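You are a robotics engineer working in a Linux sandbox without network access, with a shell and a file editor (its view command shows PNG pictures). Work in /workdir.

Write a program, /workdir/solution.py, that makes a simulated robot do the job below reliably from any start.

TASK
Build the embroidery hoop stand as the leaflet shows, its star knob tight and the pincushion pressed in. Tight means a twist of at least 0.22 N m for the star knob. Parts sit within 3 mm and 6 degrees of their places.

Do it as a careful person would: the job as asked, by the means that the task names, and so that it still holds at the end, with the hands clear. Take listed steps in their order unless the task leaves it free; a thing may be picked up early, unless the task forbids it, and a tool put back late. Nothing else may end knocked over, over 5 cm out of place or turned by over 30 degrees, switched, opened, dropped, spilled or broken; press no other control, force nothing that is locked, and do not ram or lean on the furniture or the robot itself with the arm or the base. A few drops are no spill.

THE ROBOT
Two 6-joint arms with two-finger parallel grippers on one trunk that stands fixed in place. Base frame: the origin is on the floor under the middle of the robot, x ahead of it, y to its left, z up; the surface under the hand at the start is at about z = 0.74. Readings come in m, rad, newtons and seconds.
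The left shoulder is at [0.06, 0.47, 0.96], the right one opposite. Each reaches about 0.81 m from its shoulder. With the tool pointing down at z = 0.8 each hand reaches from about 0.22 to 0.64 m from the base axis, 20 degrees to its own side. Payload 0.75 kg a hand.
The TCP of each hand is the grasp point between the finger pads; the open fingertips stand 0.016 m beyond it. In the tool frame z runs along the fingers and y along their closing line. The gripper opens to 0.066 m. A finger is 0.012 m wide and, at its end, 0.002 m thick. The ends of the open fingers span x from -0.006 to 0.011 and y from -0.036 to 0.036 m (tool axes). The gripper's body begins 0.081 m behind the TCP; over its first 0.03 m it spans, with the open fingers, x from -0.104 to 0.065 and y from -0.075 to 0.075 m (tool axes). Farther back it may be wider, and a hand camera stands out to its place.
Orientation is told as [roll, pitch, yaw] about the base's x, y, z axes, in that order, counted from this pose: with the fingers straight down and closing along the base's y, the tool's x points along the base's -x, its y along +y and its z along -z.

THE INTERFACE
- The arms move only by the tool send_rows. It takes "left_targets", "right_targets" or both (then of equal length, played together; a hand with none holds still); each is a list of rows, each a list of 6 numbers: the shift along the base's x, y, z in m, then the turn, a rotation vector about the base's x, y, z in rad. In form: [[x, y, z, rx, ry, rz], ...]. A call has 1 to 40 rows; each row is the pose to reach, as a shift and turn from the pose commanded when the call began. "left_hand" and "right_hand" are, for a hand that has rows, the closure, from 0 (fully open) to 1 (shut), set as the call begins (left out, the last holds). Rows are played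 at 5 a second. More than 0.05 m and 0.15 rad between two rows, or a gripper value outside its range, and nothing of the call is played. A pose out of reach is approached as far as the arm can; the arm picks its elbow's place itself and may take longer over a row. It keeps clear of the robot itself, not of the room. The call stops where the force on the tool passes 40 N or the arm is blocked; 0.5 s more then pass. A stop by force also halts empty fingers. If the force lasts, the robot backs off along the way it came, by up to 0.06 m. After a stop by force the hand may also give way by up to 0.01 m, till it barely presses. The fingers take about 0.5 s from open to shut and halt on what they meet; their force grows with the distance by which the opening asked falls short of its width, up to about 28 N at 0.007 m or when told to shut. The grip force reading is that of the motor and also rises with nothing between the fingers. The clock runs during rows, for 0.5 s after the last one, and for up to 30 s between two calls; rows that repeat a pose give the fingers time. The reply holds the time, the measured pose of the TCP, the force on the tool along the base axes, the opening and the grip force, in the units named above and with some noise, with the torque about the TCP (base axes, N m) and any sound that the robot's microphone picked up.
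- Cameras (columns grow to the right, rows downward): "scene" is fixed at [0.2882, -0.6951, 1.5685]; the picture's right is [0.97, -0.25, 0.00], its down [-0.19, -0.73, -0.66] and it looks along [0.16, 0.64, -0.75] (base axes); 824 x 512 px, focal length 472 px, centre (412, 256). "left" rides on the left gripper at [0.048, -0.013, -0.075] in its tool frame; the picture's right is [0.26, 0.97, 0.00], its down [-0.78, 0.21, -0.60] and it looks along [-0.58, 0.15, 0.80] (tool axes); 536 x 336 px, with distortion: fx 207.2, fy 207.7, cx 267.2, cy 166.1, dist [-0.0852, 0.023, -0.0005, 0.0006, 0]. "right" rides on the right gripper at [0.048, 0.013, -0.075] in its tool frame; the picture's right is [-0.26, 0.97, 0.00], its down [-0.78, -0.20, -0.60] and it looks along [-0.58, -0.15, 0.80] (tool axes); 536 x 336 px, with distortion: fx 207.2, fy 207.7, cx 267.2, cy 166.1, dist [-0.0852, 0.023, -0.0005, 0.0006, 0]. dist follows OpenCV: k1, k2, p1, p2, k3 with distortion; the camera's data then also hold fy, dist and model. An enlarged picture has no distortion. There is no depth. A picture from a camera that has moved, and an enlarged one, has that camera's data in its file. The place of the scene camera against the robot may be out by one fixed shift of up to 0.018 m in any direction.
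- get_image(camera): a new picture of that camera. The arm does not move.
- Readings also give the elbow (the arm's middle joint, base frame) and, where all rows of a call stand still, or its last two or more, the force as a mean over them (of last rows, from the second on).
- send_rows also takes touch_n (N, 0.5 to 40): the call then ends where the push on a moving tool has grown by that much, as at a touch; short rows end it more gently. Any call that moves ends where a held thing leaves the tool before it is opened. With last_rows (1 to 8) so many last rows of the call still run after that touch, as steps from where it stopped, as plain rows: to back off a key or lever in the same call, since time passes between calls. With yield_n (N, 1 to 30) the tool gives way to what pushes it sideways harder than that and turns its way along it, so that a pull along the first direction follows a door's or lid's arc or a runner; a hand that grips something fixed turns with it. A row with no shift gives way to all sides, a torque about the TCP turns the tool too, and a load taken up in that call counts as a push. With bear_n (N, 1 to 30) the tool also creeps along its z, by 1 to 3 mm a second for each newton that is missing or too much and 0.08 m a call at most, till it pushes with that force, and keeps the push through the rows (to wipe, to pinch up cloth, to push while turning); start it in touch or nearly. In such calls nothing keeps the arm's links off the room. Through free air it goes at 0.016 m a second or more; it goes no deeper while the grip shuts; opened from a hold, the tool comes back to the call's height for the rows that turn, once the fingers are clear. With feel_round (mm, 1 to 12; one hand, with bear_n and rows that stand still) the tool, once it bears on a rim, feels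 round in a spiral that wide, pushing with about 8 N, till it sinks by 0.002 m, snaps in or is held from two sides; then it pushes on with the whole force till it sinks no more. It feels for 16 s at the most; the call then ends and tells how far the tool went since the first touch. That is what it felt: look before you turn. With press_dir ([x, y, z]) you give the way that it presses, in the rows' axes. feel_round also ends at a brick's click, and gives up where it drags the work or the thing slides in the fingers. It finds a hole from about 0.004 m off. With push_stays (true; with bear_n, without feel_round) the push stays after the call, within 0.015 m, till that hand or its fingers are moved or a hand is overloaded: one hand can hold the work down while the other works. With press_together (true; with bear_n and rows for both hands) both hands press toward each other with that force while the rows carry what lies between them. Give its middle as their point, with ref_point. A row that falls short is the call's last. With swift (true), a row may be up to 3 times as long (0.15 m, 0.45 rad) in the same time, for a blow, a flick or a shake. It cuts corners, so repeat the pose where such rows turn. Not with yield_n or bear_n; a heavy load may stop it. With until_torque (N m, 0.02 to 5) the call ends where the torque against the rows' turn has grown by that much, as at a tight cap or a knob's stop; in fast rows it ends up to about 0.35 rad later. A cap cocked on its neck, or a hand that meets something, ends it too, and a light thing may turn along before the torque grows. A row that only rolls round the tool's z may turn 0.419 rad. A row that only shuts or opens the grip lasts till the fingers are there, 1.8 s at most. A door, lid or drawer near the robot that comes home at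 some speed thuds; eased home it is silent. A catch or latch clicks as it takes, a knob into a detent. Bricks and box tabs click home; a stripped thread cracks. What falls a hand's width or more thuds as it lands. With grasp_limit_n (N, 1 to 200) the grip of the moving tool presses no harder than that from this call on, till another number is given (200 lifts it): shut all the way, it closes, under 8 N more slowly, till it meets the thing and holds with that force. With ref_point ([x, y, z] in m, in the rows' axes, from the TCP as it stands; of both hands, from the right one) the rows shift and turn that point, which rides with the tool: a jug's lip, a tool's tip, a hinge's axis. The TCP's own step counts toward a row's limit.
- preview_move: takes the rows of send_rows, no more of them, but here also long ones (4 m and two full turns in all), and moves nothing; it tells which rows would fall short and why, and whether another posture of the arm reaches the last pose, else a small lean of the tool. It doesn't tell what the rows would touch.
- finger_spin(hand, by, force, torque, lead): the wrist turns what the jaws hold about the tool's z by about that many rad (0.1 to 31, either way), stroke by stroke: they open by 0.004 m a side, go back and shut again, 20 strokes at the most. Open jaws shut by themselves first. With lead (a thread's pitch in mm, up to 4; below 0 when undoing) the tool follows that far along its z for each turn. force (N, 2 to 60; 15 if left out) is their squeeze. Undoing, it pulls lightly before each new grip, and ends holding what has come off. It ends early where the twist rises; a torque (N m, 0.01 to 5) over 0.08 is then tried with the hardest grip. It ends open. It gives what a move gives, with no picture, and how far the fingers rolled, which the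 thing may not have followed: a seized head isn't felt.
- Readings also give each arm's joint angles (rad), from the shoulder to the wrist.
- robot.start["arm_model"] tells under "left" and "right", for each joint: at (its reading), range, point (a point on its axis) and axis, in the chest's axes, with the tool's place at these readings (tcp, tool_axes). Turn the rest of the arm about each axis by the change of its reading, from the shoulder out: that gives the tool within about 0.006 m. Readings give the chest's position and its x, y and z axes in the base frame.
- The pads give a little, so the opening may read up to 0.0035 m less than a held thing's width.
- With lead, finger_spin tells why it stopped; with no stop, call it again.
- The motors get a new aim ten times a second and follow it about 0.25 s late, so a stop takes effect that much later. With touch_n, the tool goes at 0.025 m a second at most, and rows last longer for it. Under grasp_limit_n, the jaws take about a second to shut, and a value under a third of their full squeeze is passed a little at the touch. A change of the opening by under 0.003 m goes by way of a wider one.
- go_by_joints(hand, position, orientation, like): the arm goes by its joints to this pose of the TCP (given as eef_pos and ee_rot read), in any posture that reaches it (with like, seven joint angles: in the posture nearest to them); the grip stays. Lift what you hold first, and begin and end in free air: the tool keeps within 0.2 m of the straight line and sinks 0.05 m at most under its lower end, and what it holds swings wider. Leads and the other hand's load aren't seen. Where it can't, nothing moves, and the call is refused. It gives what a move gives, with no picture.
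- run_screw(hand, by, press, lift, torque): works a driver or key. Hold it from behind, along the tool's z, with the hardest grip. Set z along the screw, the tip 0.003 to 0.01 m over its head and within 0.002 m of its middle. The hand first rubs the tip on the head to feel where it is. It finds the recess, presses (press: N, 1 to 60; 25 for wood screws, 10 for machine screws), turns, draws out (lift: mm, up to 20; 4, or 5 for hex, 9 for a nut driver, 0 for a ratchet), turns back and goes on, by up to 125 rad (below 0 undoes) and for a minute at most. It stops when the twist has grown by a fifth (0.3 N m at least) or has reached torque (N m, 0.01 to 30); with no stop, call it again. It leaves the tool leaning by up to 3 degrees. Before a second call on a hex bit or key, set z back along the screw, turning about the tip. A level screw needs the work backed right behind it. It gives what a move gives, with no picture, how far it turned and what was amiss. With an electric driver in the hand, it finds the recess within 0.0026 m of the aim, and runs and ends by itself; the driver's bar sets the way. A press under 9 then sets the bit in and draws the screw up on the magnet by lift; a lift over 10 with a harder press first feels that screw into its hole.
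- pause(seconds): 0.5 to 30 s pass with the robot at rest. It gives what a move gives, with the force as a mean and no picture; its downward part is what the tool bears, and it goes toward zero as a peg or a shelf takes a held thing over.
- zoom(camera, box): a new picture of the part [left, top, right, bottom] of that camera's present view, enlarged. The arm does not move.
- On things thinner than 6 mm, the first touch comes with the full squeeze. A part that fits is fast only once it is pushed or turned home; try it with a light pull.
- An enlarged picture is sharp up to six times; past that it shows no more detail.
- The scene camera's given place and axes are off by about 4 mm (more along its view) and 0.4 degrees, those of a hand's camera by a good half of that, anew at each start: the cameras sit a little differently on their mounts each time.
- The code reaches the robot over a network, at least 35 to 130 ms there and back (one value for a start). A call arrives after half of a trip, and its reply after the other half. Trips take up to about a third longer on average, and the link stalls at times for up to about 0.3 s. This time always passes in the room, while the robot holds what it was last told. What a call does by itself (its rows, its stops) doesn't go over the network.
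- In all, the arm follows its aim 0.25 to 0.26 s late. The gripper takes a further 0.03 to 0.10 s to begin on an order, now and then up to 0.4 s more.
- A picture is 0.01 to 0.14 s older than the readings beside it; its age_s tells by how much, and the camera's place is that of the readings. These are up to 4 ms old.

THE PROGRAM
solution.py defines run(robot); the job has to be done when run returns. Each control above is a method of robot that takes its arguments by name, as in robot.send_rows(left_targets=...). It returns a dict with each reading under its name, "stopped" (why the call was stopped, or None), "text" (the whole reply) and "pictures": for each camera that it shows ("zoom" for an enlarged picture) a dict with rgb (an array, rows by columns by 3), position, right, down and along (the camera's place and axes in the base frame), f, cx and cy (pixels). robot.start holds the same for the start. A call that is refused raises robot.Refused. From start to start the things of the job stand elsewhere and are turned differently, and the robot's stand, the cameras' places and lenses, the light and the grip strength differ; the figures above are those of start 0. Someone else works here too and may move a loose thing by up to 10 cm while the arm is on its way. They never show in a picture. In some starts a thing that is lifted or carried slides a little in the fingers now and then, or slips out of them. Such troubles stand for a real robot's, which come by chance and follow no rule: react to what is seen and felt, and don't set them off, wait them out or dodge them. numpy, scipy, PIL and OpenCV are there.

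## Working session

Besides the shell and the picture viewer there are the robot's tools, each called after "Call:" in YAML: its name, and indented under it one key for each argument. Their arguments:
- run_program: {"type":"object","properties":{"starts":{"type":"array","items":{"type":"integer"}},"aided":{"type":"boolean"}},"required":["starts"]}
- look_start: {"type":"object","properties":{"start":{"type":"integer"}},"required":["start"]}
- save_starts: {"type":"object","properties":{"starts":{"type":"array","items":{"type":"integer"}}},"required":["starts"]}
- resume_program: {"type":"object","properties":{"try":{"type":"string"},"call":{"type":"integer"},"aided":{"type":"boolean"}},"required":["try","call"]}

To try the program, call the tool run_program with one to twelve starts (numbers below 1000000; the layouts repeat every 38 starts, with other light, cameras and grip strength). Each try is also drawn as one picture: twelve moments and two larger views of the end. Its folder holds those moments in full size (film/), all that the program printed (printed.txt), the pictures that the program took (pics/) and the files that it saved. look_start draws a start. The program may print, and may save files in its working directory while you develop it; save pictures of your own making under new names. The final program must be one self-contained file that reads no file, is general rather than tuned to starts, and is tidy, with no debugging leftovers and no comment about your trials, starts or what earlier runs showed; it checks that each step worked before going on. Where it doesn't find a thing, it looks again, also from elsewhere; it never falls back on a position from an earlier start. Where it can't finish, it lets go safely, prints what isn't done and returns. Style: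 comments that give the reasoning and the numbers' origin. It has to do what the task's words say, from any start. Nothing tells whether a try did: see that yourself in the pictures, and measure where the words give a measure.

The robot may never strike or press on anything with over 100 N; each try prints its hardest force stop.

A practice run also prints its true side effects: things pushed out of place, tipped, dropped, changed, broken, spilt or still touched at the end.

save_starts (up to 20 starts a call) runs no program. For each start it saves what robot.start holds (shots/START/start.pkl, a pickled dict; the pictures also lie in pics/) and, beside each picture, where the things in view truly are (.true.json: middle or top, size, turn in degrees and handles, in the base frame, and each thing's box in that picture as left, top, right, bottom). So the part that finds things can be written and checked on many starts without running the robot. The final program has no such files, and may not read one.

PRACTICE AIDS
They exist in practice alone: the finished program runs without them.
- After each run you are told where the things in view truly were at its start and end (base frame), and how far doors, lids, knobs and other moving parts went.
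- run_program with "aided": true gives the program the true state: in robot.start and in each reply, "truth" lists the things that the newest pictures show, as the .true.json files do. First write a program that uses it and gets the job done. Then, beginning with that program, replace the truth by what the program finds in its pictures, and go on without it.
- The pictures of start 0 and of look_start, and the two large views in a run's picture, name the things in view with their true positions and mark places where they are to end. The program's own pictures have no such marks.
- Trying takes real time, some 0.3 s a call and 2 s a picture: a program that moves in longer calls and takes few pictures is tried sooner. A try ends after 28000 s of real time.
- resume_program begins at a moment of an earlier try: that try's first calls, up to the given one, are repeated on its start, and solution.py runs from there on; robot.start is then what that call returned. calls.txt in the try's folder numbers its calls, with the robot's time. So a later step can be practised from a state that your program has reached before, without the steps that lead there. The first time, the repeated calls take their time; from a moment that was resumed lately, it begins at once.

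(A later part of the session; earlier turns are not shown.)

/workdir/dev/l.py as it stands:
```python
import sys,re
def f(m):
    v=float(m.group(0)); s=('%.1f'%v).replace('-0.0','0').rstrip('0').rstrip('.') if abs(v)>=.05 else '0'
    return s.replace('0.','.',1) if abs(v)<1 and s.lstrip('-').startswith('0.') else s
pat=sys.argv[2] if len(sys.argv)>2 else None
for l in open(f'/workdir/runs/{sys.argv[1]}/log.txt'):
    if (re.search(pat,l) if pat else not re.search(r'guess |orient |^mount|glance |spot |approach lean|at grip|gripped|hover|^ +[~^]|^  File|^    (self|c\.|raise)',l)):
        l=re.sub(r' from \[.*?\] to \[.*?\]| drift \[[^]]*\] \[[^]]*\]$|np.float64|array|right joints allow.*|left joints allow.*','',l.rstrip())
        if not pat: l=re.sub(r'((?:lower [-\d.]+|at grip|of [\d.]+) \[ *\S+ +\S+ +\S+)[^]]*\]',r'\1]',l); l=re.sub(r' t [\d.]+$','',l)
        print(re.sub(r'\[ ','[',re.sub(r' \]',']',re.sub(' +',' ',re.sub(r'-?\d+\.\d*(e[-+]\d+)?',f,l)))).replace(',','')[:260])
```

Call:
run_program:
  starts: [0,1,2,4,5,6,9,12,18,19]
  aided: true

```text
start 0: the program ran to its end; ended at 1214 s after 545 calls; force stops 0; side effects: none; picture: runs/020_start0/film.png
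truly, at the start (base frame, m): hoop stand base middle [0.523, 0.029, 0.785], turned -89.0 degrees; round column middle [0.305, -0.334, 0.758], turned 100.0 degrees; dark cross arm middle [0.398, 0.104, 0.747], turned -90.0 degrees; pale cross arm middle [0.368, 0.402, 0.757], turned 95.0 degrees; thick washer middle [0.39, -0.07, 0.743], turned 20.0 degrees; rose cotton spool middle [0.375, -0.274, 0.776], turned -24.0 degrees; lugged inner hoop middle [0.59, 0.378, 0.764], turned 26.0 degrees; dark outer hoop middle [0.571, -0.314, 0.761], turned 117.0 degrees; hoop leg middle [0.419, -0.137, 0.791], turned -90.0 degrees; hoop leg middle [0.419, -0.197, 0.791], turned -90.0 degrees; hoop leg middle [0.419, -0.257, 0.791], turned -90.0 degrees; hoop leg middle [0.419, -0.317, 0.791], turned -90.0 degrees; star knob middle [0.317, -0.069, 0.751], turned -95.0 degrees; pincushion middle [0.398, -0.449, 0.761], turned -44.0 degrees; hoop parts board middle [0.528, 0.314, 0.748], turned -92.0 degrees; leg parts board middle [0.479, -0.227, 0.755], turned -90.0 degrees
truly, at the end (base frame, m): hoop stand base middle [0.447, 0.049, 0.785], turned -59.0 degrees; round column middle [0.428, 0.078, 0.782], turned -4.0 degrees; dark cross arm middle [0.429, 0.079, 0.807], turned 119.0 degrees; pale cross arm middle [0.428, 0.079, 0.807], turned 30.0 degrees; thick washer middle [0.428, 0.079, 0.817], turned -6.0 degrees; rose cotton spool middle [0.525, 0.001, 0.784], turned 34.0 degrees; lugged inner hoop middle [0.59, 0.378, 0.764], turned 26.0 degrees; dark outer hoop middle [0.571, -0.313, 0.761], turned 116.0 degrees; hoop leg middle [0.399, 0.131, 0.849], turned 0.0 degrees; hoop leg middle [0.458, 0.027, 0.849], turned 78.0 degrees; hoop leg middle [0.48, 0.109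, 0.849], turned -16.0 degrees; hoop leg middle [0.377, 0.049, 0.849], turned -121.0 degrees; star knob middle [0.429, 0.079, 0.83], turned 180.0 degrees; pincushion middle [0.457, -0.041, 0.776], turned -101.0 degrees; leg parts board middle [0.479, -0.227, 0.755], turned -90.0 degrees; hoop parts board middle [0.528, 0.314, 0.748], turned -92.0 degrees

start 1: the program ran to its end; ended at 706 s after 289 calls; force stops 0; side effects: none; picture: runs/020_start1/film.png
truly, at the start (base frame, m): hoop stand base middle [0.492, -0.063, 0.785], turned -89.0 degrees; round column middle [0.656, -0.064, 0.758], turned 88.0 degrees; dark cross arm middle [0.413, 0.199, 0.763], turned -89.0 degrees; pale cross arm middle [0.31, 0.166, 0.747], turned 92.0 degrees; thick washer middle [0.398, -0.232, 0.759], turned 167.0 degrees; rose cotton spool middle [0.355, -0.122, 0.76], turned 16.0 degrees; lugged inner hoop middle [0.579, 0.269, 0.764], turned 114.0 degrees; dark outer hoop middle [0.615, -0.428, 0.759], turned 138.0 degrees; hoop leg middle [0.448, -0.246, 0.791], turned -93.0 degrees; hoop leg middle [0.445, -0.306, 0.791], turned -93.0 degrees; hoop leg middle [0.442, -0.366, 0.791], turned -93.0 degrees; hoop leg middle [0.439, -0.426, 0.791], turned -93.0 degrees; star knob middle [0.625, -0.229, 0.767], turned 145.0 degrees; pincushion middle [0.442, -0.525, 0.761], turned 172.0 degrees; hoop parts board middle [0.478, 0.201, 0.748], turned -89.0 degrees; leg parts board middle [0.503, -0.339, 0.755], turned -93.0 degrees
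truly, at the end (base frame, m): hoop stand base middle [0.439, -0.07, 0.785], turned -62.0 degrees; round column middle [0.423, -0.039, 0.782], turned 47.0 degrees; dark cross arm middle [0.422, -0.038, 0.807], turned -63.0 degrees; pale cross arm middle [0.313, 0.164, 0.747], turned 91.0 degrees; thick washer middle [0.398, -0.232, 0.759], turned 167.0 degrees; rose cotton spool middle [0.515, -0.122, 0.784], turned 66.0 degrees; lugged inner hoop middle [0.579, 0.269, 0.764], turned 114.0 degrees; dark outer hoop middle [0.615, -0.428, 0.759], turned 138.0 degrees; hoop leg middle [0.448, -0.246, 0.791], turned -93.0 degrees; hoop leg middle [0.445, -0.306, 0.791], turned -93.0 degrees; hoop leg middle [0.442, -0.366, 0.791], turned -93.0 degrees; hoop leg middle [0.439, -0.426, 0.791], turned -93.0 degrees; star knob middle [0.625, -0.229, 0.767], turned 145.0 degrees; pincushion middle [0.443, -0.16, 0.776], turned -116.0 degrees; hoop parts board middle [0.479, 0.201, 0.748], turned -89.0 degrees

start 2: the program ran to its end; ended at 1232 s after 615 calls; force stops 0; side effects: none; picture: runs/020_start2/film.png
truly, at the start (base frame, m): hoop stand base middle [0.568, -0.073, 0.785], turned -123.0 degrees; round column middle [0.368, 0.0, 0.758], turned 169.0 degrees; dark cross arm middle [0.482, 0.21, 0.763], turned -92.0 degrees; pale cross arm middle [0.413, 0.238, 0.763], turned 95.0 degrees; thick washer middle [0.406, -0.307, 0.759], turned 166.0 degrees; rose cotton spool middle [0.378, -0.462, 0.76], turned -83.0 degrees; lugged inner hoop middle [0.597, 0.177, 0.764], turned 86.0 degrees; dark outer hoop middle [0.605, -0.353, 0.763], turned -141.0 degrees; hoop leg middle [0.487, -0.258, 0.791], turned -90.0 degrees; hoop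 leg middle [0.486, -0.318, 0.791], turned -90.0 degrees; hoop leg middle [0.486, -0.378, 0.791], turned -90.0 degrees; hoop leg middle [0.485, -0.438, 0.791], turned -90.0 degrees; star knob middle [0.392, -0.086, 0.751], turned -6.0 degrees; pincushion middle [0.601, -0.349, 0.768], turned -90.0 degrees; hoop parts board middle [0.547, 0.208, 0.748], turned -92.0 degrees; leg parts board middle [0.546, -0.348, 0.755], turned -90.0 degrees
truly, at the end (base frame, m): hoop stand base middle [0.441, -0.095, 0.785], turned -95.0 degrees; round column middle [0.445, -0.06, 0.782], turned -123.0 degrees; dark cross arm middle [0.444, -0.06, 0.807], turned -96.0 degrees; pale cross arm middle [0.444, -0.06, 0.807], turned -6.0 degrees; rose cotton spool middle [0.475, -0.18, 0.784], turned 36.0 degrees; lugged inner hoop middle [0.445, -0.059, 0.892], turned -6.0 degrees; dark outer hoop middle [0.463, -0.323, 0.763], turned 140.0 degrees; hoop leg middle [0.45, 0.0, 0.849], turned 1.0 degrees; hoop leg middle [0.385, -0.054, 0.849], turned -111.0 degrees; hoop leg middle [0.437, -0.12, 0.849], turned -55.0 degrees; hoop leg middle [0.556, -0.074, 0.757], turned -105.0 degrees; star knob middle [0.444, -0.06, 0.836], turned -13.0 degrees; pincushion middle [0.395, -0.173, 0.776], turned 148.0 degrees; leg parts board middle [0.546, -0.348, 0.755], turned -91.0 degrees; hoop parts board middle [0.547, 0.208, 0.748], turned -92.0 degrees

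start 4: the program ran to its end; ended at 1158 s after 605 calls; force stops 0; side effects: none; picture: runs/020_start4/film.png
truly, at the start (base frame, m): hoop stand base middle [0.519, -0.062, 0.785], turned 174.0 degrees; round column middle [0.413, -0.52, 0.758], turned -10.0 degrees; dark cross arm middle [0.424, 0.203, 0.763], turned -88.0 degrees; pale cross arm middle [0.347, 0.133, 0.763], turned -114.0 degrees; thick washer middle [0.57, -0.195, 0.743], turned 179.0 degrees; rose cotton spool middle [0.334, -0.212, 0.76], turned 136.0 degrees; lugged inner hoop middle [0.556, 0.291, 0.764], turned 178.0 degrees; dark outer hoop middle [0.554, -0.349, 0.763], turned -140.0 degrees; hoop leg middle [0.435, -0.255, 0.791], turned -90.0 degrees; hoop leg middle [0.435, -0.315, 0.791], turned -90.0 degrees; hoop leg middle [0.435, -0.375, 0.791], turned -90.0 degrees; hoop leg middle [0.435, -0.435, 0.791], turned -90.0 degrees; star knob middle [0.378, -0.275, 0.767], turned -130.0 degrees; pincushion middle [0.55, -0.345, 0.768], turned -90.0 degrees; hoop parts board middle [0.489, 0.205, 0.748], turned -88.0 degrees; leg parts board middle [0.495, -0.345, 0.755], turned -90.0 degrees
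truly, at the end (base frame, m): hoop stand base middle [0.429, -0.088, 0.785], turned 173.0 degrees; round column middle [0.464, -0.092, 0.782], turned -125.0 degrees; dark cross arm middle [0.464, -0.092, 0.807], turned -6.0 degrees; pale cross arm middle [0.464, -0.092, 0.807], turned -96.0 degrees; thick washer middle [0.464, -0.092, 0.817], turned 109.0 degrees; rose cotton spool middle [0.342, -0.119, 0.784], turned -89.0 degrees; lugged inner hoop middle [0.463, -0.092, 0.892], turned 84.0 degrees; dark outer hoop middle [0.464, -0.087, 0.894], turned -7.0 degrees; hoop leg middle [0.457, -0.152, 0.849], turned 128.0 degrees; hoop leg middle [0.404, -0.086, 0.849], turned -81.0 degrees; hoop leg middle [0.524, -0.099, 0.849], turned -111.0 degrees; hoop leg middle [0.47, -0.032, 0.849], turned -111.0 degrees; star knob middle [0.464, -0.092, 0.837], turned -80.0 degrees; pincushion middle [0.352, -0.04, 0.776], turned 98.0 degrees; leg parts board middle [0.495, -0.345, 0.755], turned -90.0 degrees; hoop parts board middle [0.489, 0.205, 0.748], turned -88.0 degrees

start 5: the program did not end by itself; ended at 72 s after 50 calls; force stops 0; side effects: none; picture: runs/020_start5/film.png
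truly, at the start (base frame, m): hoop stand base middle [0.514, -0.017, 0.785], turned -97.0 degrees; round column middle [0.376, -0.349, 0.774], turned 35.0 degrees; dark cross arm middle [0.599, 0.194, 0.763], turned 179.0 degrees; pale cross arm middle [0.333, 0.274, 0.756], turned -88.0 degrees; thick washer middle [0.383, -0.471, 0.743], turned -151.0 degrees; rose cotton spool middle [0.37, -0.147, 0.76], turned -7.0 degrees; lugged inner hoop middle [0.612, 0.331, 0.762], turned 81.0 degrees; dark outer hoop middle [0.554, -0.299, 0.763], turned -140.0 degrees; hoop leg middle [0.435, -0.205, 0.791], turned -90.0 degrees; hoop leg middle [0.435, -0.265, 0.791], turned -90.0 degrees; hoop leg middle [0.435, -0.325, 0.791], turned -90.0 degrees; hoop leg middle [0.435, -0.385, 0.791], turned -90.0 degrees; star knob middle [0.318, -0.423, 0.751], turned 77.0 degrees; pincushion middle [0.55, -0.295, 0.768], turned -90.0 degrees; leg parts board middle [0.495, -0.295, 0.755], turned -90.0 degrees; hoop parts board middle [0.494, 0.253, 0.748], turned -88.0 degrees
truly, at the end (base frame, m): hoop stand base middle [0.514, -0.017, 0.785], turned -97.0 degrees; round column middle [0.376, -0.349, 0.774], turned 35.0 degrees; dark cross arm middle [0.599, 0.194, 0.763], turned 179.0 degrees; pale cross arm middle [0.333, 0.274, 0.756], turned -88.0 degrees; thick washer middle [0.383, -0.471, 0.743], turned -151.0 degrees; rose cotton spool middle [0.37, -0.147, 0.76], turned -7.0 degrees; lugged inner hoop middle [0.612, 0.331, 0.762], turned 81.0 degrees; dark outer hoop middle [0.554, -0.299, 0.763], turned -140.0 degrees; hoop leg middle [0.435, -0.205, 0.791], turned -90.0 degrees; hoop leg middle [0.435, -0.265, 0.791], turned -90.0 degrees; hoop leg middle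 [0.435, -0.325, 0.791], turned -90.0 degrees; hoop leg middle [0.435, -0.385, 0.791], turned -90.0 degrees; star knob middle [0.318, -0.423, 0.751], turned 77.0 degrees; pincushion middle [0.55, -0.295, 0.768], turned -90.0 degrees; leg parts board middle [0.495, -0.295, 0.755], turned -90.0 degrees; hoop parts board middle [0.494, 0.253, 0.748], turned -88.0 degrees

start 6: the program ran to its end; ended at 1211 s after 617 calls; force stops 0; side effects: none; picture: runs/020_start6/film.png
truly, at the start (base frame, m): hoop stand base middle [0.505, 0.03, 0.785], turned -90.0 degrees; round column middle [0.337, 0.051, 0.758], turned -53.0 degrees; dark cross arm middle [0.452, 0.34, 0.763], turned -93.0 degrees; pale cross arm middle [0.35, 0.224, 0.763], turned -123.0 degrees; thick washer middle [0.344, -0.156, 0.752], turned 128.0 degrees; rose cotton spool middle [0.379, -0.414, 0.76], turned -65.0 degrees; lugged inner hoop middle [0.571, 0.291, 0.764], turned -97.0 degrees; dark outer hoop middle [0.562, -0.229, 0.763], turned -138.0 degrees; hoop leg middle [0.44, -0.139, 0.791], turned -88.0 degrees; hoop leg middle [0.443, -0.199, 0.791], turned -88.0 degrees; hoop leg middle [0.445, -0.259, 0.791], turned -88.0 degrees; hoop leg middle [0.447, -0.319, 0.791], turned -88.0 degrees; star knob middle [0.385, -0.261, 0.767], turned -88.0 degrees; pincushion middle [0.364, -0.031, 0.761], turned -126.0 degrees; hoop parts board middle [0.51, 0.299, 0.748], turned -97.0 degrees; leg parts board middle [0.504, -0.227, 0.755], turned -88.0 degrees
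truly, at the end (base frame, m): hoop stand base middle [0.464, 0.035, 0.785], turned -75.0 degrees; round column middle [0.454, 0.069, 0.782], turned -113.0 degrees; dark cross arm middle [0.455, 0.069, 0.807], turned -77.0 degrees; pale cross arm middle [0.455, 0.069, 0.807], turned -169.0 degrees; rose cotton spool middle [0.525, -0.033, 0.784], turned 26.0 degrees; lugged inner hoop middle [0.571, 0.291, 0.764], turned -97.0 degrees; dark outer hoop middle [0.562, -0.229, 0.763], turned -138.0 degrees; hoop leg middle [0.44, -0.139, 0.791], turned -88.0 degrees; hoop leg middle [0.443, -0.199, 0.791], turned -88.0 degrees; hoop leg middle [0.513, 0.081, 0.849], turned -5.0 degrees; hoop leg middle [0.447, -0.319, 0.791], turned -88.0 degrees; star knob middle [0.455, 0.069, 0.83], turned -101.0 degrees; pincushion middle [0.447, -0.054, 0.776], turned -139.0 degrees; hoop parts board middle [0.51, 0.299, 0.748], turned -97.0 degrees; leg parts board middle [0.504, -0.227, 0.755], turned -88.0 degrees

start 9: the program did not end by itself; ended at 87 s after 47 calls; force stops 0; side effects: none; picture: runs/020_start9/film.png
truly, at the start (base frame, m): hoop stand base middle [0.529, -0.034, 0.785], turned 162.0 degrees; round column middle [0.368, -0.252, 0.774], turned -113.0 degrees; dark cross arm middle [0.41, 0.27, 0.763], turned -90.0 degrees; pale cross arm middle [0.347, 0.27, 0.763], turned -90.0 degrees; thick washer middle [0.31, -0.418, 0.743], turned 111.0 degrees; rose cotton spool middle [0.47, -0.47, 0.76], turned -176.0 degrees; lugged inner hoop middle [0.57, 0.341, 0.764], turned 92.0 degrees; dark outer hoop middle [0.537, -0.311, 0.763], turned -147.0 degrees; hoop leg middle [0.43, -0.204, 0.791], turned -96.0 degrees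; hoop leg middle [0.423, -0.263, 0.791], turned -97.0 degrees; hoop leg middle [0.417, -0.323, 0.791], turned -97.0 degrees; hoop leg middle [0.41, -0.382, 0.791], turned -97.0 degrees; star knob middle [0.315, -0.311, 0.754], turned 124.0 degrees; pincushion middle [0.321, -0.083, 0.761], turned 11.0 degrees; leg parts board middle [0.48, -0.3, 0.755], turned -96.0 degrees; hoop parts board middle [0.475, 0.27, 0.748], turned -90.0 degrees
truly, at the end (base frame, m): hoop stand base middle [0.529, -0.034, 0.785], turned 162.0 degrees; round column middle [0.368, -0.252, 0.774], turned -113.0 degrees; dark cross arm middle [0.41, 0.27, 0.763], turned -90.0 degrees; pale cross arm middle [0.347, 0.27, 0.763], turned -90.0 degrees; thick washer middle [0.31, -0.418, 0.743], turned 111.0 degrees; rose cotton spool middle [0.47, -0.47, 0.76], turned -176.0 degrees; lugged inner hoop middle [0.57, 0.341, 0.764], turned 92.0 degrees; dark outer hoop middle [0.537, -0.311, 0.763], turned -147.0 degrees; hoop leg middle [0.43, -0.204, 0.791], turned -96.0 degrees; hoop leg middle [0.423, -0.263, 0.791], turned -97.0 degrees; hoop leg middle [0.417, -0.323, 0.791], turned -97.0 degrees; hoop leg middle [0.41, -0.382, 0.791], turned -97.0 degrees; star knob middle [0.315, -0.311, 0.754], turned 124.0 degrees; pincushion middle [0.321, -0.083, 0.761], turned 11.0 degrees; leg parts board middle [0.48, -0.3, 0.755], turned -96.0 degrees; hoop parts board middle [0.475, 0.27, 0.748], turned -90.0 degrees

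start 12: the program did not end by itself; ended at 71 s after 49 calls; force stops 0; side effects: none; picture: runs/020_start12/film.png
truly, at the start (base frame, m): hoop stand base middle [0.487, 0.04, 0.785], turned 6.0 degrees; round column middle [0.311, -0.125, 0.774], turned 0.0 degrees; dark cross arm middle [0.352, 0.203, 0.763], turned -178.0 degrees; pale cross arm middle [0.329, 0.348, 0.763], turned -107.0 degrees; thick washer middle [0.42, -0.088, 0.743], turned 137.0 degrees; rose cotton spool middle [0.363, -0.422, 0.76], turned -122.0 degrees; lugged inner hoop middle [0.538, 0.375, 0.764], turned -15.0 degrees; dark outer hoop middle [0.5, -0.257, 0.763], turned -143.0 degrees; hoop leg middle [0.386, -0.157, 0.791], turned -93.0 degrees; hoop leg middle [0.383, -0.217, 0.791], turned -93.0 degrees; hoop leg middle [0.38, -0.277, 0.791], turned -93.0 degrees; hoop leg middle [0.377, -0.337, 0.791], turned -93.0 degrees; star knob middle [0.263, -0.331, 0.759], turned -92.0 degrees; pincushion middle [0.496, -0.253, 0.768], turned -93.0 degrees; leg parts board middle [0.441, -0.25, 0.755], turned -93.0 degrees; hoop parts board middle [0.469, 0.29, 0.748], turned -88.0 degrees
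truly, at the end (base frame, m): hoop stand base middle [0.487, 0.04, 0.785], turned 6.0 degrees; round column middle [0.311, -0.125, 0.774], turned 0.0 degrees; dark cross arm middle [0.352, 0.203, 0.763], turned -178.0 degrees; pale cross arm middle [0.329, 0.348, 0.763], turned -107.0 degrees; thick washer middle [0.42, -0.088, 0.743], turned 137.0 degrees; rose cotton spool middle [0.363, -0.422, 0.76], turned -122.0 degrees; lugged inner hoop middle [0.538, 0.375, 0.764], turned -15.0 degrees; dark outer hoop middle [0.5, -0.257, 0.763], turned -143.0 degrees; hoop leg middle [0.386, -0.157, 0.791], turned -93.0 degrees; hoop leg middle [0.383, -0.217, 0.791], turned -93.0 degrees; hoop leg middle [0.38, -0.277, 0.791], turned -93.0 degrees; hoop leg middle [0.377, -0.337, 0.791], turned -93.0 degrees; star knob middle [0.263, -0.331, 0.759], turned -92.0 degrees; pincushion middle [0.496, -0.253, 0.768], turned -93.0 degrees; hoop parts board middle [0.469, 0.29, 0.748], turned -88.0 degrees; leg parts board middle [0.441, -0.25, 0.755], turned -93.0 degrees

start 18: the program ran to its end; ended at 1008 s after 462 calls; force stops 0; side effects: none; picture: runs/020_start18/film.png
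truly, at the start (base frame, m): hoop stand base middle [0.484, -0.008, 0.785], turned 3.0 degrees; round column middle [0.316, -0.084, 0.758], turned -60.0 degrees; dark cross arm middle [0.402, 0.231, 0.763], turned -90.0 degrees; pale cross arm middle [0.339, 0.23, 0.763], turned -90.0 degrees; thick washer middle [0.35, -0.205, 0.759], turned -171.0 degrees; rose cotton spool middle [0.343, -0.307, 0.776], turned -36.0 degrees; lugged inner hoop middle [0.562, 0.217, 0.764], turned 91.0 degrees; dark outer hoop middle [0.539, -0.269, 0.763], turned -140.0 degrees; hoop leg middle [0.42, -0.175, 0.791], turned -90.0 degrees; hoop leg middle [0.42, -0.235, 0.791], turned -90.0 degrees; hoop leg middle [0.42, -0.295, 0.791], turned -90.0 degrees; hoop leg middle [0.42, -0.355, 0.791], turned -90.0 degrees; star knob middle [0.318, 0.001, 0.751], turned 41.0 degrees; pincushion middle [0.535, -0.265, 0.768], turned -90.0 degrees; hoop parts board middle [0.467, 0.231, 0.748], turned -90.0 degrees; leg parts board middle [0.48, -0.265, 0.755], turned -90.0 degrees
truly, at the end (base frame, m): hoop stand base middle [0.464, -0.069, 0.794], turned 15.0 degrees; round column middle [0.43, -0.077, 0.792], turned 34.0 degrees; dark cross arm middle [0.422, 0.072, 0.747], turned 179.0 degrees; pale cross arm middle [0.339, 0.23, 0.763], turned -90.0 degrees; thick washer middle [0.35, -0.205, 0.759], turned -171.0 degrees; rose cotton spool middle [0.533, -0.008, 0.786], turned 57.0 degrees; lugged inner hoop middle [0.562, 0.217, 0.764], turned 91.0 degrees; dark outer hoop middle [0.539, -0.27, 0.763], turned -140.0 degrees; hoop leg middle [0.429, -0.167, 0.792], turned -75.0 degrees; hoop leg middle [0.421, -0.236, 0.791], turned -90.0 degrees; hoop leg middle [0.421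, -0.296, 0.791], turned -90.0 degrees; hoop leg middle [0.421, -0.356, 0.791], turned -90.0 degrees; star knob middle [0.318, 0.001, 0.751], turned 41.0 degrees; pincushion middle [0.383, 0.014, 0.761], turned 106.0 degrees; hoop parts board middle [0.467, 0.231, 0.748], turned -90.0 degrees; leg parts board middle [0.48, -0.266, 0.755], turned -90.0 degrees

start 19: the program ran to its end; ended at 1251 s after 552 calls; force stops 0; side effects: none; picture: runs/020_start19/film.png
truly, at the start (base frame, m): hoop stand base middle [0.507, 0.017, 0.785], turned -8.0 degrees; round column middle [0.32, -0.111, 0.758], turned 10.0 degrees; dark cross arm middle [0.425, 0.324, 0.763], turned -95.0 degrees; pale cross arm middle [0.346, 0.296, 0.763], turned -91.0 degrees; thick washer middle [0.396, -0.389, 0.743], turned 68.0 degrees; rose cotton spool middle [0.38, -0.138, 0.776], turned 81.0 degrees; lugged inner hoop middle [0.57, 0.231, 0.764], turned 93.0 degrees; dark outer hoop middle [0.573, -0.239, 0.763], turned 21.0 degrees; hoop leg middle [0.437, -0.129, 0.791], turned -90.0 degrees; hoop leg middle [0.438, -0.189, 0.791], turned -90.0 degrees; hoop leg middle [0.438, -0.249, 0.791], turned -90.0 degrees; hoop leg middle [0.438, -0.309, 0.791], turned -90.0 degrees; star knob middle [0.454, -0.425, 0.751], turned 114.0 degrees; pincushion middle [0.312, -0.34, 0.761], turned -66.0 degrees; leg parts board middle [0.498, -0.219, 0.755], turned -90.0 degrees; hoop parts board middle [0.49, 0.318, 0.748], turned -95.0 degrees
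truly, at the end (base frame, m): hoop stand base middle [0.424, 0.01, 0.785], turned -6.0 degrees; round column middle [0.389, 0.013, 0.782], turned 98.0 degrees; dark cross arm middle [0.389, 0.014, 0.807], turned -8.0 degrees; pale cross arm middle [0.389, 0.014, 0.807], turned 83.0 degrees; thick washer middle [0.389, 0.014, 0.817], turned 8.0 degrees; rose cotton spool middle [0.51, 0.044, 0.784], turned 31.0 degrees; lugged inner hoop middle [0.57, 0.231, 0.764], turned 93.0 degrees; dark outer hoop middle [0.573, -0.239, 0.763], turned 21.0 degrees; hoop leg middle [0.396, 0.074, 0.849], turned 69.0 degrees; hoop leg middle [0.448, 0.006, 0.849], turned 38.0 degrees; hoop leg middle [0.329, 0.022, 0.849], turned 99.0 degrees; hoop leg middle [0.437, -0.129, 0.791], turned 88.0 degrees; star knob middle [0.389, 0.014, 0.838], turned 123.0 degrees; pincushion middle [0.501, -0.037, 0.776], turned 156.0 degrees; leg parts board middle [0.498, -0.219, 0.755], turned -89.0 degrees
```

```bash
cd /workdir; for s in 5 9 12; do echo "--- $s"; tail -c 400 runs/020_start$s/printed.txt; python dev/l.py 020_start$s | tail -4; done; for s in 4 0 1 2 6 18 19; do echo "--- $s"; python dev/l.py 020_start$s '==|TROUBLE|HEARD|FAILED|GAVE|END|Error' | sed 's/== //; s/carry //; s/ gates//; s/ call [0-9]*//; s/cost //' | cut -c1-110 | tr '\n' ';'; echo; done
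```

```text
--- 5
21:08:09
calibrated left {0: 6 3: 6 6: 6 1: 6 4: 6}
calibrated right {0: 8}
--- 9
21:09:33
calibrated left {0: 8}
calibrated right {0: 8}
--- 12
21:08:10
calibrated left {0: 8}
calibrated right {0: 8}
--- 4
drag 1.3 right tilt 30;spool 0 right tilt 0 t 133.5;pincushion .3 right tilt 0 t 188.5;press 12 .1 right tilt 0 t 238.1;column .2 right tilt 10 t 282.9;dark arm 4.1 left tilt 50 t 345.8;pale arm 1.5 right tilt 30 t 407.5;washer 1 right tilt 10 t 488.8;knob .2 right tilt 10 t 548.1;tighten .4 .2 right t 587.4;tighten .4 .1 right t 675.9;tighten .4 .1 right t 760;FAILED knob tight Lost('the knob did not come fast');leg .5 right tilt 20 t 853.9;leg .5 right tilt 20 t 894.4;leg 0 right tilt 0 t 936.2;leg 0 right tilt 0 t 974.8;inner hoop 2 left tilt 30 t 1012.7;outer hoop .6 right tilt 0 t 1095.8;END 1158.1 calls 605 pics 169 cpu 97 21:52:08;
--- 0
dark arm 2.9 left tilt 0 t 159.9;drag .6 left tilt 20;spool 1.1 right tilt 30 t 230.9;pincushion .2 right tilt 10 t 284.3;press 12 .2 right tilt 10 t 349.5;column 1.3 right tilt 30 t 377.1;dark arm .4 left tilt 0 t 439;pale arm 1.9 left tilt 20 t 496.6;washer 1.5 left tilt 20 t 552.9;knob .4 left tilt 10 t 627.4;tighten .9 0 left t 672.4;tighten .4 0 left t 805.2;leg 3 right tilt 50 t 956.5;leg 1.8 right tilt 40 t 1032.9;leg 1 right tilt 30 t 1105.5;leg .5 right tilt 20 t 1154.6;FAILED legs Lost('out of dev time');GAVE UP Lost('skip');END 1214 calls 545 pics 165 cpu 92 21:52:01;
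--- 1
drag .5 right tilt 20;spool .2 right tilt 10 t 177.7;pincushion .1 right tilt 0 t 245.3;press 12 .1 right tilt 0 t 303.4;column 4.5 right tilt 50 t 349.5;dark arm .6 left tilt 10 t 422.9;TROUBLE the fingers do not get round the pale arm t 492.7;TROUBLE the fingers do not get round the pale arm t 568.7;TROUBLE the fingers do not get round the pale arm t 646.8;FAILED pale arm Lost('out of dev time');GAVE UP Lost('skip');END 706.2 calls 289 pics 99 cpu 74 21:31:33;
--- 2
knob 2.4 left tilt 30 t 111;column 2.2 left tilt 20 t 181.7;drag 1.8 right tilt 40;spool .1 right tilt 0 t 248.4;pincushion .3 right tilt 0 t 302.1;press 12 .1 right tilt 0 t 351.1;column 1.2 left tilt 30 t 377.4;dark arm 1.6 left tilt 30 t 438.7;pale arm 2.3 left tilt 30 t 484.9;washer 1 right tilt 10 t 542.9;knob 1.2 left tilt 30 t 598;tighten .4 .3 right t 647.1;tighten .4 .2 right t 728.9;tighten .4 .3 right t 807;FAILED knob tight Lost('the knob did not come fast');leg .5 right tilt 20 t 927.7;leg .5 right tilt 20 t 978.6;leg 0 right tilt 0 t 1022.8;leg 0 right tilt 0 t 1065.2;inner hoop 1.2 left tilt 30 t 1107;outer hoop 2.2 right tilt 10 t 1161;FAILED outer hoop Lost('out of dev time');GAVE UP Lost('skip');outer hoop 3.4 right tilt 10 t 1208.7;END 1231.5 calls 615 pics 164 cpu 100 21:51:22;
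--- 6
drag .5 left tilt 20;spool 1 right tilt 30 t 363;pincushion .2 right tilt 10 t 409;press 12 .2 right tilt 10 t 444.5;column .2 left tilt 10 t 469.5;dark arm .4 left tilt 0 t 537.4;pale arm .5 left tilt 0 t 577.3;washer 2.2 right tilt 30 t 632.4;knob 1.6 right tilt 30 t 680.5;tighten .4 .2 left t 711.6;tighten .4 .2 left t 833.5;tighten .4 .2 left t 903.6;leg 3.1 right tilt 50 t 1044.7;leg 3 right tilt 50 t 1143.9;TROUBLE the fingers do not get round the leg t 1169.8;FAILED legs Lost('out of dev time');GAVE UP Lost('skip');END 1211.4 calls 617 pics 191 cpu 97 21:49:44;
--- 18
drag .5 right tilt 20;spool 1.8 right tilt 40 t 101.4;spool 1.8 right tilt 40 t 163.4;pincushion .7 right tilt 20 t 216.9;pincushion 1.1 right tilt 20 t 275.1;TROUBLE the base is not where it was t 316.1;v20pincushion .6 right tilt 20 t 354.7;TROUBLE the right arm does not reach there t 373.1;pincushion .6 right tilt 20 t 380.8;pincushion .6 right tilt 20 t 393.1;TROUBLE the pincushion is not where it was t 398.2;v24FAILED pincushion Lost('out of dev time');press 12 .1 right tilt 10 t 446.8;TROUBLE the pincushion is not where it was t 453.1;FAILED pincushion pressed Lost('out of dev time');column 0 right tilt 0 t 680.5;dark arm 8.8 left tilt 0 t 756;dark arm 5.7 right tilt 40 t 789;TROUBLE the base is not where it was t 828;FAILED dark arm Lost('out of dev time');GAVE UP Lost('skip');dark arm 5.9 right tilt 40 t 984.5;END 1007.5 calls 462 pics 191 cpu 111 21:42:32;
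--- 19
drag .5 left tilt 20;spool 1.9 left tilt 40 t 226.3;pincushion .6 right tilt 20 t 281.6;press 12 .5 right tilt 20 t 333.2;column .2 right tilt 10 t 366.4;dark arm .4 left tilt 0 t 433.2;pale arm .7 left tilt 0 t 490.6;washer 1 right tilt 10 t 547.7;knob .2 right tilt 10 t 599.2;tighten .4 .2 left t 634.2;TROUBLE the base is not where it was t 648.4;FAILED knob tight Lost('out of dev time');leg 1 right tilt 30 t 1042;leg .5 right tilt 20 t 1094.6;leg .1 right tilt 0 t 1136.2;leg 0 right tilt 0 t 1176.6;FAILED legs Lost('out of dev time');GAVE UP Lost('skip');leg 1.3 right tilt 0 t 1209;END 1251.1 calls 552 pics 229 cpu 110 21:47:22;
```

View /workdir/runs/020_start4/film.png

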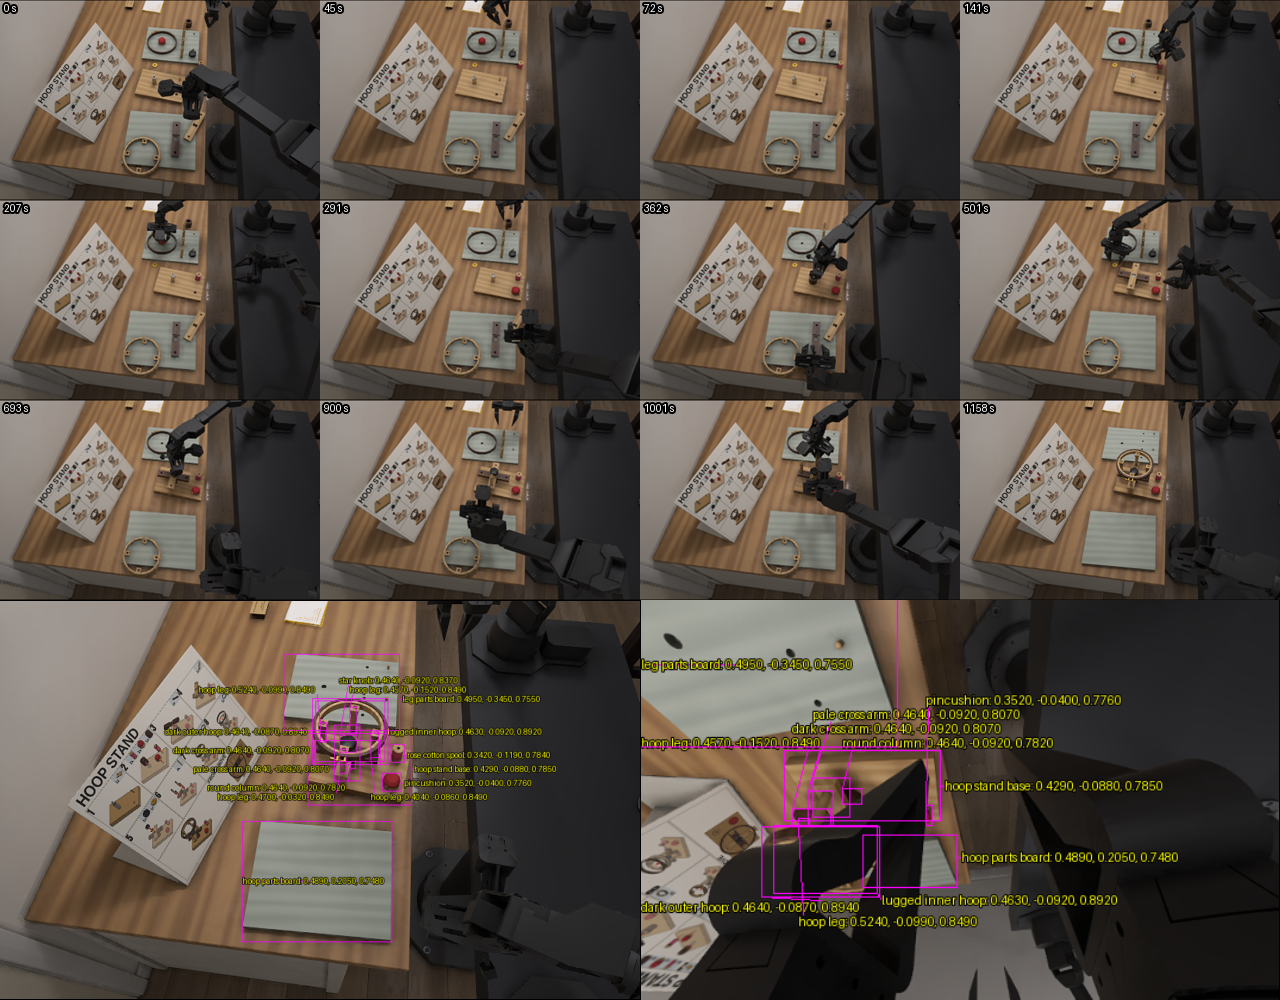

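```bash
cd /workdir && ls runs/020_start5; tail -3 runs/020_start5/calls.txt; cat /sys/fs/cgroup/memory.events /sys/fs/cgroup/memory.peak /sys/fs/cgroup/memory.max 2>/dev/null; dmesg 2>/dev/null | tail -5; free -m; for s in 0 4; do echo "--- $s"; python dev/l.py 020_start$s . | sed -n '/== tighten/,/== carry leg/p' | grep -E 'twist|==|watch|gripped' | sed 's/ twist//; s/None//' | cut -c1-170 | head -64; done
```

```text
calls.txt
dump.pkl
film
film.png
log.txt
pics
printed.txt
solution.py
48 69.2 s send_rows
49 69.2 s zoom
50 72.2 s send_rows
               total        used        free      shared  buff/cache   available
Mem:            3984         364        3549          13         297        3620
Swap:              0           0           0
--- 0
== tighten .9 0 left call 316 t 672.4
 gripped 36.1 of 37 [.6 -1.6 .5 -.1 .1 0] t 691.1
 False q6 -2853 -> 2742 lead 0 tq 11 F [-2.1 2.2 6.6] [.4 .2 -1] w 35.5  t 703.7
 False q6 -2750 -> 2743 lead 0 tq 13 F [1.5 -3 10.1] [-.6 .7 -3] w 36.9  t 729
 True q6 -2749 -> -2018 lead 0 tq -10 F [4.4 -5.1 2.4] [-.5 -1.1 -1.5] w 35.8 stopped in row 8 (left hand): the torque grew by the amount asked; the commanded pose is now
 True q6 -2018 -> -2002 lead 4 tq 13 F [4.7 -5.5 12.2] [-.4 -.9 -1.6] w 35.8  t 750.9
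 True q6 -2002 -> -1986 lead 8 tq 8 F [5 -5.2 12.5] [-.5 -.9 -1.6] w 35.8  t 752.2
 True q6 -1986 -> -1963 lead 5 tq 12 F [5.2 -5.3 10.8] [-.5 -.9 -1.6] w 35.8  t 753.4
 True q6 -1963 -> -1941 lead 3 tq 9 F [4.4 -5.6 11.4] [-.4 -.9 -1.6] w 35.8  t 754.7
 True q6 -1941 -> -1927 lead 9 tq 14 F [4.1 -5.3 11.1] [-.5 -.9 -1.6] w 35.8  t 755.9
 True q6 -1927 -> -1903 lead 5 tq 16 F [5 -4.4 10.6] [-.5 -1 -1.6] w 35.8  t 757.1
 True q6 -1903 -> -1886 lead 7 tq 15 F [5 -6.1 11.6] [-.5 -1 -1.6] w 35.8  t 758.3
 True q6 -1886 -> -1861 lead 2 tq 12 F [4.6 -4.7 11.5] [-.5 -1 -1.6] w 35.8  t 759.7
 True q6 -1861 -> -1847 lead 9 tq 13 F [4.5 -5 11.3] [-.6 -.9 -1.6] w 35.8  t 760.9
 True q6 -1847 -> -1824 lead 5 tq 13 F [3.7 -5.1 11.4] [-.6 -.9 -1.6] w 35.8  t 762.2
 True q6 -1824 -> -1801 lead 3 tq 10 F [3.7 -4.9 12] [-.6 -.9 -1.6] w 35.8  t 763.4
 True q6 -1801 -> -1786 lead 7 tq 12 F [5.3 -4.3 11.3] [-.6 -.9 -1.6] w 35.8  t 764.6
 True q6 -1786 -> -1763 lead 5 tq 10 F [-1.2 1.9 9.5] [-.7 -1 -1.6] w 35.8  t 765.9
 True q6 -1763 -> -1744 lead 6 tq 6 F [4.9 -4.6 11.6] [-.7 -.9 -1.7] w 35.8  t 767.1
 True q6 -1744 -> -1717 lead -1 tq 14 F [1.2 -1.3 10.7] [-.7 -.9 -1.7] w 35.8  t 768.4
 True q6 -1717 -> -1703 lead 5 tq 8 F [3.8 -5.1 11.7] [-.7 -.9 -1.7] w 35.8  t 770.1
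 True q6 -1703 -> -1687 lead 8 tq 17 F [-2.1 3.1 8.1] [-.7 -.8 -1.7] w 35.8  t 771.3
 True q6 -1687 -> -1668 lead 9 tq 16 F [-3.9 3.5 8.7] [-.7 -.9 -1.7] w 35.8  t 772.5
 True q6 -1668 -> -1646 lead 7 tq 13 F [4 -4.3 11] [-.7 -.9 -1.7] w 35.8  t 773.8
 True q6 -1646 -> -1625 lead 7 tq 14 F [-6.9 8.1 8.6] [-.8 -.9 -1.7] w 35.8  t 775
 True q6 -1625 -> -1602 lead 4 tq 14 F [3.7 -4.1 11] [-.7 -.9 -1.8] w 35.8  t 776.3
 True q6 -1602 -> -1582 lead 3 tq 11 F [5 -5.1 10.6] [-.8 -.9 -1.8] w 35.8  t 777.5
 True q6 -1582 -> -1566 lead 8 tq 13 F [4.6 -5.8 11.6] [-.8 -.9 -1.8] w 35.8  t 778.7
 True q6 -1566 -> -1544 lead 5 tq 16 F [4.4 -4.4 10.7] [-.8 -1 -1.8] w 35.8  t 779.9
 True q6 -1544 -> -1520 lead 2 tq 14 F [4.9 -3.9 11.7] [-.8 -1 -1.8] w 35.8  t 781.2
 True q6 -1520 -> -1505 lead 7 tq 12 F [-2.9 2.1 7.6] [-.9 -1 -1.8] w 35.8  t 782.4
 True q6 -1505 -> -1482 lead 4 tq 16 F [-2.4 2.3 8.6] [-.9 -.9 -1.8] w 35.8  t 783.6
 True q6 -1482 -> -1470 lead 12 tq 15 F [-7.7 6.7 7.9] [-.9 -.9 -1.9] w 35.8  t 784.8
 True q6 -1470 -> -1442 lead 4 tq 10 F [3.8 -3.9 10.2] [-.9 -.9 -1.9] w 35.8  t 786.1
 True q6 -1442 -> -1427 lead 8 tq 12 F [4.5 -4.4 11.7] [-.9 -.9 -1.9] w 35.8  t 787.4
 True q6 -1427 -> -1402 lead 3 tq 13 F [-2.9 2.5 8.9] [-1 -1 -1.9] w 35.8  t 788.6
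 True q6 -1402 -> -1384 lead 6 tq 14 F [-2.4 3.1 10.3] [-.9 -.9 -2] w 35.8  t 789.8
 True q6 -1384 -> -1361 lead 2 tq 16 F [-3 2.3 9.3] [-1 -.9 -2] w 35.8  t 791
 True q6 -1361 -> -1346 lead 8 tq 11 F [3.8 -5 10.5] [-1 -.8 -2] w 35.8  t 792.3
 True q6 -1346 -> -1323 lead 5 tq 14 F [3.5 -3.5 9.5] [-1 -.8 -2] w 35.8  t 793.5
 True q6 -1323 -> -1305 lead 7 tq 16 F [-4.1 3 8.9] [-1.1 -.7 -2] w 35.8  t 794.8
 True q6 -1305 -> -1282 lead 4 tq 11 F [3.7 -4.6 11] [-1.1 -.7 -2.1] w 35.8  t 796
v49 watch WIDE off [-.6 .9 4.3 2.6 -1.3 0] sup [.3 .5 .8 .7] slid 1.6
== tighten .4 0 left call 383 t 805.2
 gripped 36.2 of 37 [.5 -.4 3 -.3 -.2 .2] t 829.5
 False q6 -2855 -> 2742 lead 0 tq 17 F [-1 .7 7.9] [-.9 .7 1.9] w 36.2  t 840
 False q6 -2751 -> 2737 lead 0 tq 12 F [1.9 -2.1 8.5] [-2 1.2 .3] w 36.9  t 866.6
 False q6 -2751 -> 2742 lead 0 tq 14 F [.4 -2.1 7.8] [-2.3 1.2 -.6] w 35.7  t 892.8
 False q6 -2753 -> 2745 lead 0 tq 14 F [-.5 -1.2 10.5] [-4.3 2.6 -3.8] w 37  t 918.6
 True q6 -2751 -> 2159 lead 0 tq -44 F [5.7 -5.8 2.3] [-9.3 3.4 -6] w 35.9 stopped in row 16 (left hand): the torque grew by the amount asked; the commanded pose is now t
v51 watch WIDE off [.4 .5 -1 1.5 .6 0] sup [.7 .7 .7 .8] slid 5.2
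== carry leg cost 3 right tilt 50 gates call 429 t 956.5
--- 4
== tighten .4 .2 right call 278 t 587.4
 gripped 36 of 37 [1.2 0 .5 0 .2 .1] t 614.1
 True q6 -2693 -> -1353 lead 0 tq -15 F [1.4 1.9 1.1] [-.5 -.6 0] w 36 stopped in row 12 (right hand): the torque grew by the amount asked; the commanded pose is now the 
 True q6 -1353 -> -1342 lead 9 tq 8 F [-7.3 -6.7 7.2] [-.5 -.7 .1] w 36  t 620.2
 True q6 -1342 -> -1320 lead 7 tq 13 F [-4.4 -3.9 7.6] [-.5 -.7 .2] w 36  t 621.4
 True q6 -1320 -> -1299 lead 5 tq 10 F [-4.1 -3.2 6.8] [-.6 -.8 .2] w 36  t 622.5
 True q6 -1299 -> -1279 lead 6 tq 12 F [-7.7 -7.5 7.4] [-.5 -.7 .1] w 36  t 623.7
 True q6 -1279 -> -1258 lead 5 tq 11 F [-8.1 -7.9 8.9] [-.5 -.7 .1] w 35.8  t 625.7
 True q6 -1258 -> -1241 lead 8 tq 10 F [-5.3 -4.6 7.1] [-.5 -.7 .1] w 35.8  t 626.8
 True q6 -1241 -> -1220 lead 7 tq 15 F [-8.1 -8 7.6] [-.5 -.6 .1] w 35.8  t 628
 True q6 -1220 -> -1199 lead 5 tq 14 F [-8.5 -7.8 7.1] [-.5 -.6 0] w 35.8  t 629.2
 True q6 -1199 -> -1177 lead 4 tq 15 F [3.2 2.8 10.2] [-.6 -.5 -.1] w 35.8  t 630.4
 True q6 -1177 -> -1164 lead 11 tq 15 F [-7.2 -7 7.8] [-.6 -.5 0] w 35.8  t 631.5
 True q6 -1164 -> -1141 lead 8 tq 13 F [.2 -.1 10.3] [-.6 -.6 -.1] w 35.8  t 632.7
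 True q6 -1141 -> -1121 lead 8 tq 12 F [7.9 6.6 12.8] [-.7 -.6 -.2] w 35.8  t 633.9
 True q6 -1121 -> -1098 lead 5 tq 15 F [-3.5 -3 8.4] [-.8 -.6 -.1] w 35.8  t 635.1
 True q6 -1098 -> -1082 lead 9 tq 11 F [3.9 2.8 11.5] [-.7 -.6 -.1] w 35.8  t 636.2
 True q6 -1082 -> -1065 lead 12 tq 14 F [-6.9 -6.9 6.7] [-.7 -.6 -.2] w 35.8  t 637.4
 True q6 -1065 -> -1036 lead 3 tq 11 F [5.4 5 11.4] [-.8 -.7 -.2] w 35.8  t 638.6
 True q6 -1036 -> -1024 lead 11 tq 13 F [-7.5 -7.3 7.4] [-.8 -.6 -.2] w 35.8  t 639.8
 True q6 -1024 -> -1001 lead 8 tq 10 F [3.6 3.3 10.5] [-.8 -.7 -.2] w 35.8  t 641
 True q6 -1001 -> -981 lead 8 tq 13 F [-7.4 -6.4 7.3] [-.8 -.6 -.2] w 35.8  t 642.1
 True q6 -981 -> -960 lead 7 tq 14 F [-2.3 -1.9 8.7] [-.8 -.7 -.2] w 35.8  t 643.3
 True q6 -960 -> -939 lead 6 tq 13 F [-8.5 -7.9 7.5] [-.8 -.6 -.2] w 35.8  t 644.5
 True q6 -939 -> -916 lead 3 tq 13 F [3.9 4.1 10.8] [-.9 -.5 -.3] w 35.8  t 645.7
 True q6 -916 -> -904 lead 11 tq 14 F [-7.6 -6.7 7.4] [-.9 -.5 -.2] w 35.8  t 646.9
 True q6 -904 -> -881 lead 8 tq 14 F [-7.9 -7.2 7.4] [-.9 -.5 -.2] w 35.8  t 648
 True q6 -881 -> -859 lead 6 tq 9 F [4.5 3.7 10.8] [-1 -.6 -.3] w 35.8  t 649.3
 True q6 -859 -> -839 lead 6 tq 13 F [-8.2 -7.7 8.1] [-.9 -.5 -.2] w 35.8  t 650.5
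 True q6 -839 -> -819 lead 5 tq 11 F [-7.9 -7.7 7.2] [-.9 -.5 -.2] w 35.8  t 651.6
 True q6 -819 -> -802 lead 9 tq 12 F [4.8 4.5 13.4] [-.9 -.5 -.3] w 35.8  t 652.8
 True q6 -802 -> -781 lead 8 tq 12 F [-8 -7.5 8] [-.9 -.5 -.2] w 35.8  t 654
 True q6 -781 -> -759 lead 5 tq 12 F [5.5 4.2 11.1] [-1 -.5 -.3] w 35.8  t 655.2
 True q6 -759 -> -742 lead 9 tq 17 F [4 2.3 12.2] [-1 -.5 -.4] w 35.8  t 656.3
 True q6 -742 -> -717 lead 4 tq 15 F [-2.8 -2.6 7.7] [-1.1 -.5 -.3] w 35.7  t 657.5
 True q6 -717 -> -698 lead 5 tq 18 F [-7.1 -6.8 7.6] [-1 -.5 -.3] w 35.7  t 659.3
 True q6 -698 -> -679 lead 5 tq 13 F [-1.7 -3 9.1] [-1.1 -.5 -.3] w 35.7  t 660.5
 True q6 -679 -> -660 lead 6 tq 11 F [-6.5 -5.9 7.1] [-1.1 -.4 -.3] w 35.7  t 661.9
 True q6 -660 -> -636 lead 3 tq 12 F [4.4 3.8 9.7] [-1.1 -.4 -.5] w 35.7  t 663
 True q6 -636 -> -624 lead 11 tq 12 F [-8 -6.5 6.9] [-1.1 -.4 -.4] w 35.7  t 664.2
 True q6 -624 -> -602 lead 8 tq 14 F [6.9 4.7 11.6] [-1.1 -.4 -.5] w 35.7  t 665.4
 True q6 -602 -> -578 lead 5 tq 11 F [9 8.1 11.7] [-1.3 -.5 -.6] w 35.7  t 666.6
v47 watch WIDE off [-.3 -1.2 6.3 -2 .2 0] sup [.7 .6 .8 .8] slid .3
== tighten .4 .1 right call 334 t 675.9
 gripped 35.6 of 37 [-1.3 -.5 0 -.4 .4 0] t 697.6
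 True q6 -2688 -> -899 lead 0 tq -16 F [2.9 2.5 1.9] [.3 2.3 -.7] w 35.6 stopped in row 16 (right hand): the torque grew by the amount asked; the commanded pose is now th
 True q6 -899 -> -888 lead 9 tq 16 F [-7.1 -6.2 7.8] [.4 2.2 -.6] w 35.6  t 704.4
 True q6 -888 -> -866 lead 7 tq 11 F [2.8 4.2 11.1] [.4 2.2 -.6] w 35.6  t 705.5
 True q6 -866 -> -843 lead 4 tq 12 F [-2.5 -3.5 7.9] [.4 2.2 -.6] w 35.6  t 706.8
 True q6 -843 -> -830 lead 12 tq 13 F [-2.5 -3 8.6] [.5 2.2 -.6] w 35.6  t 707.9
 True q6 -830 -> -803 lead 4 tq 13 F [8.3 7.9 12.5] [.5 2.1 -.7] w 35.6  t 709.1
 True q6 -803 -> -791 lead 12 tq 17 F [-7.6 -6.9 8.4] [.6 2.2 -.6] w 35.6  t 710.3
 True q6 -791 -> -770 lead 11 tq 12 F [-4.2 -3.9 8] [.6 2.2 -.6] w 35.6  t 711.5
 True q6 -770 -> -748 lead 10 tq 16 F [-6.9 -7.2 7.2] [.7 2.2 -.6] w 35.6  t 712.7
 True q6 -748 -> -725 lead 6 tq 12 F [4.2 3.1 10.8] [.8 2.2 -.7] w 35.6  t 713.9
 True q6 -725 -> -704 lead 5 tq 14 F [-6.7 -7.5 7.7] [.8 2.2 -.6] w 35.6  t 715.1
 True q6 -704 -> -682 lead 3 tq 10 F [-4.1 -4.8 6.7] [.8 2.2 -.7] w 35.6  t 716.3
 True q6 -682 -> -667 lead 8 tq 19 F [-1.9 -1.9 7.4] [.8 2.1 -.7] w 35.6  t 717.6
 True q6 -667 -> -642 lead 4 tq 11 F [5.4 3 10.8] [.9 2.1 -.6] w 35.6  t 718.8
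 True q6 -642 -> -630 lead 12 tq 16 F [-7.8 -7.5 7.4] [1 2.2 -.6] w 35.6  t 720
 True q6 -630 -> -607 lead 9 tq 13 F [4.7 3.4 11.2] [1 2.1 -.6] w 35.6  t 721.2
 True q6 -607 -> -586 lead 7 tq 12 F [-7.9 -7.8 7.1] [1.1 2.2 -.6] w 35.6  t 722.3
 True q6 -586 -> -564 lead 5 tq 12 F [4.6 3.5 11.5] [1.1 2.2 -.7] w 35.6  t 723.6
 True q6 -564 -> -551 lead 13 tq 15 F [-8 -7.1 6.3] [1.2 2.2 -.6] w 35.6  t 724.8
```

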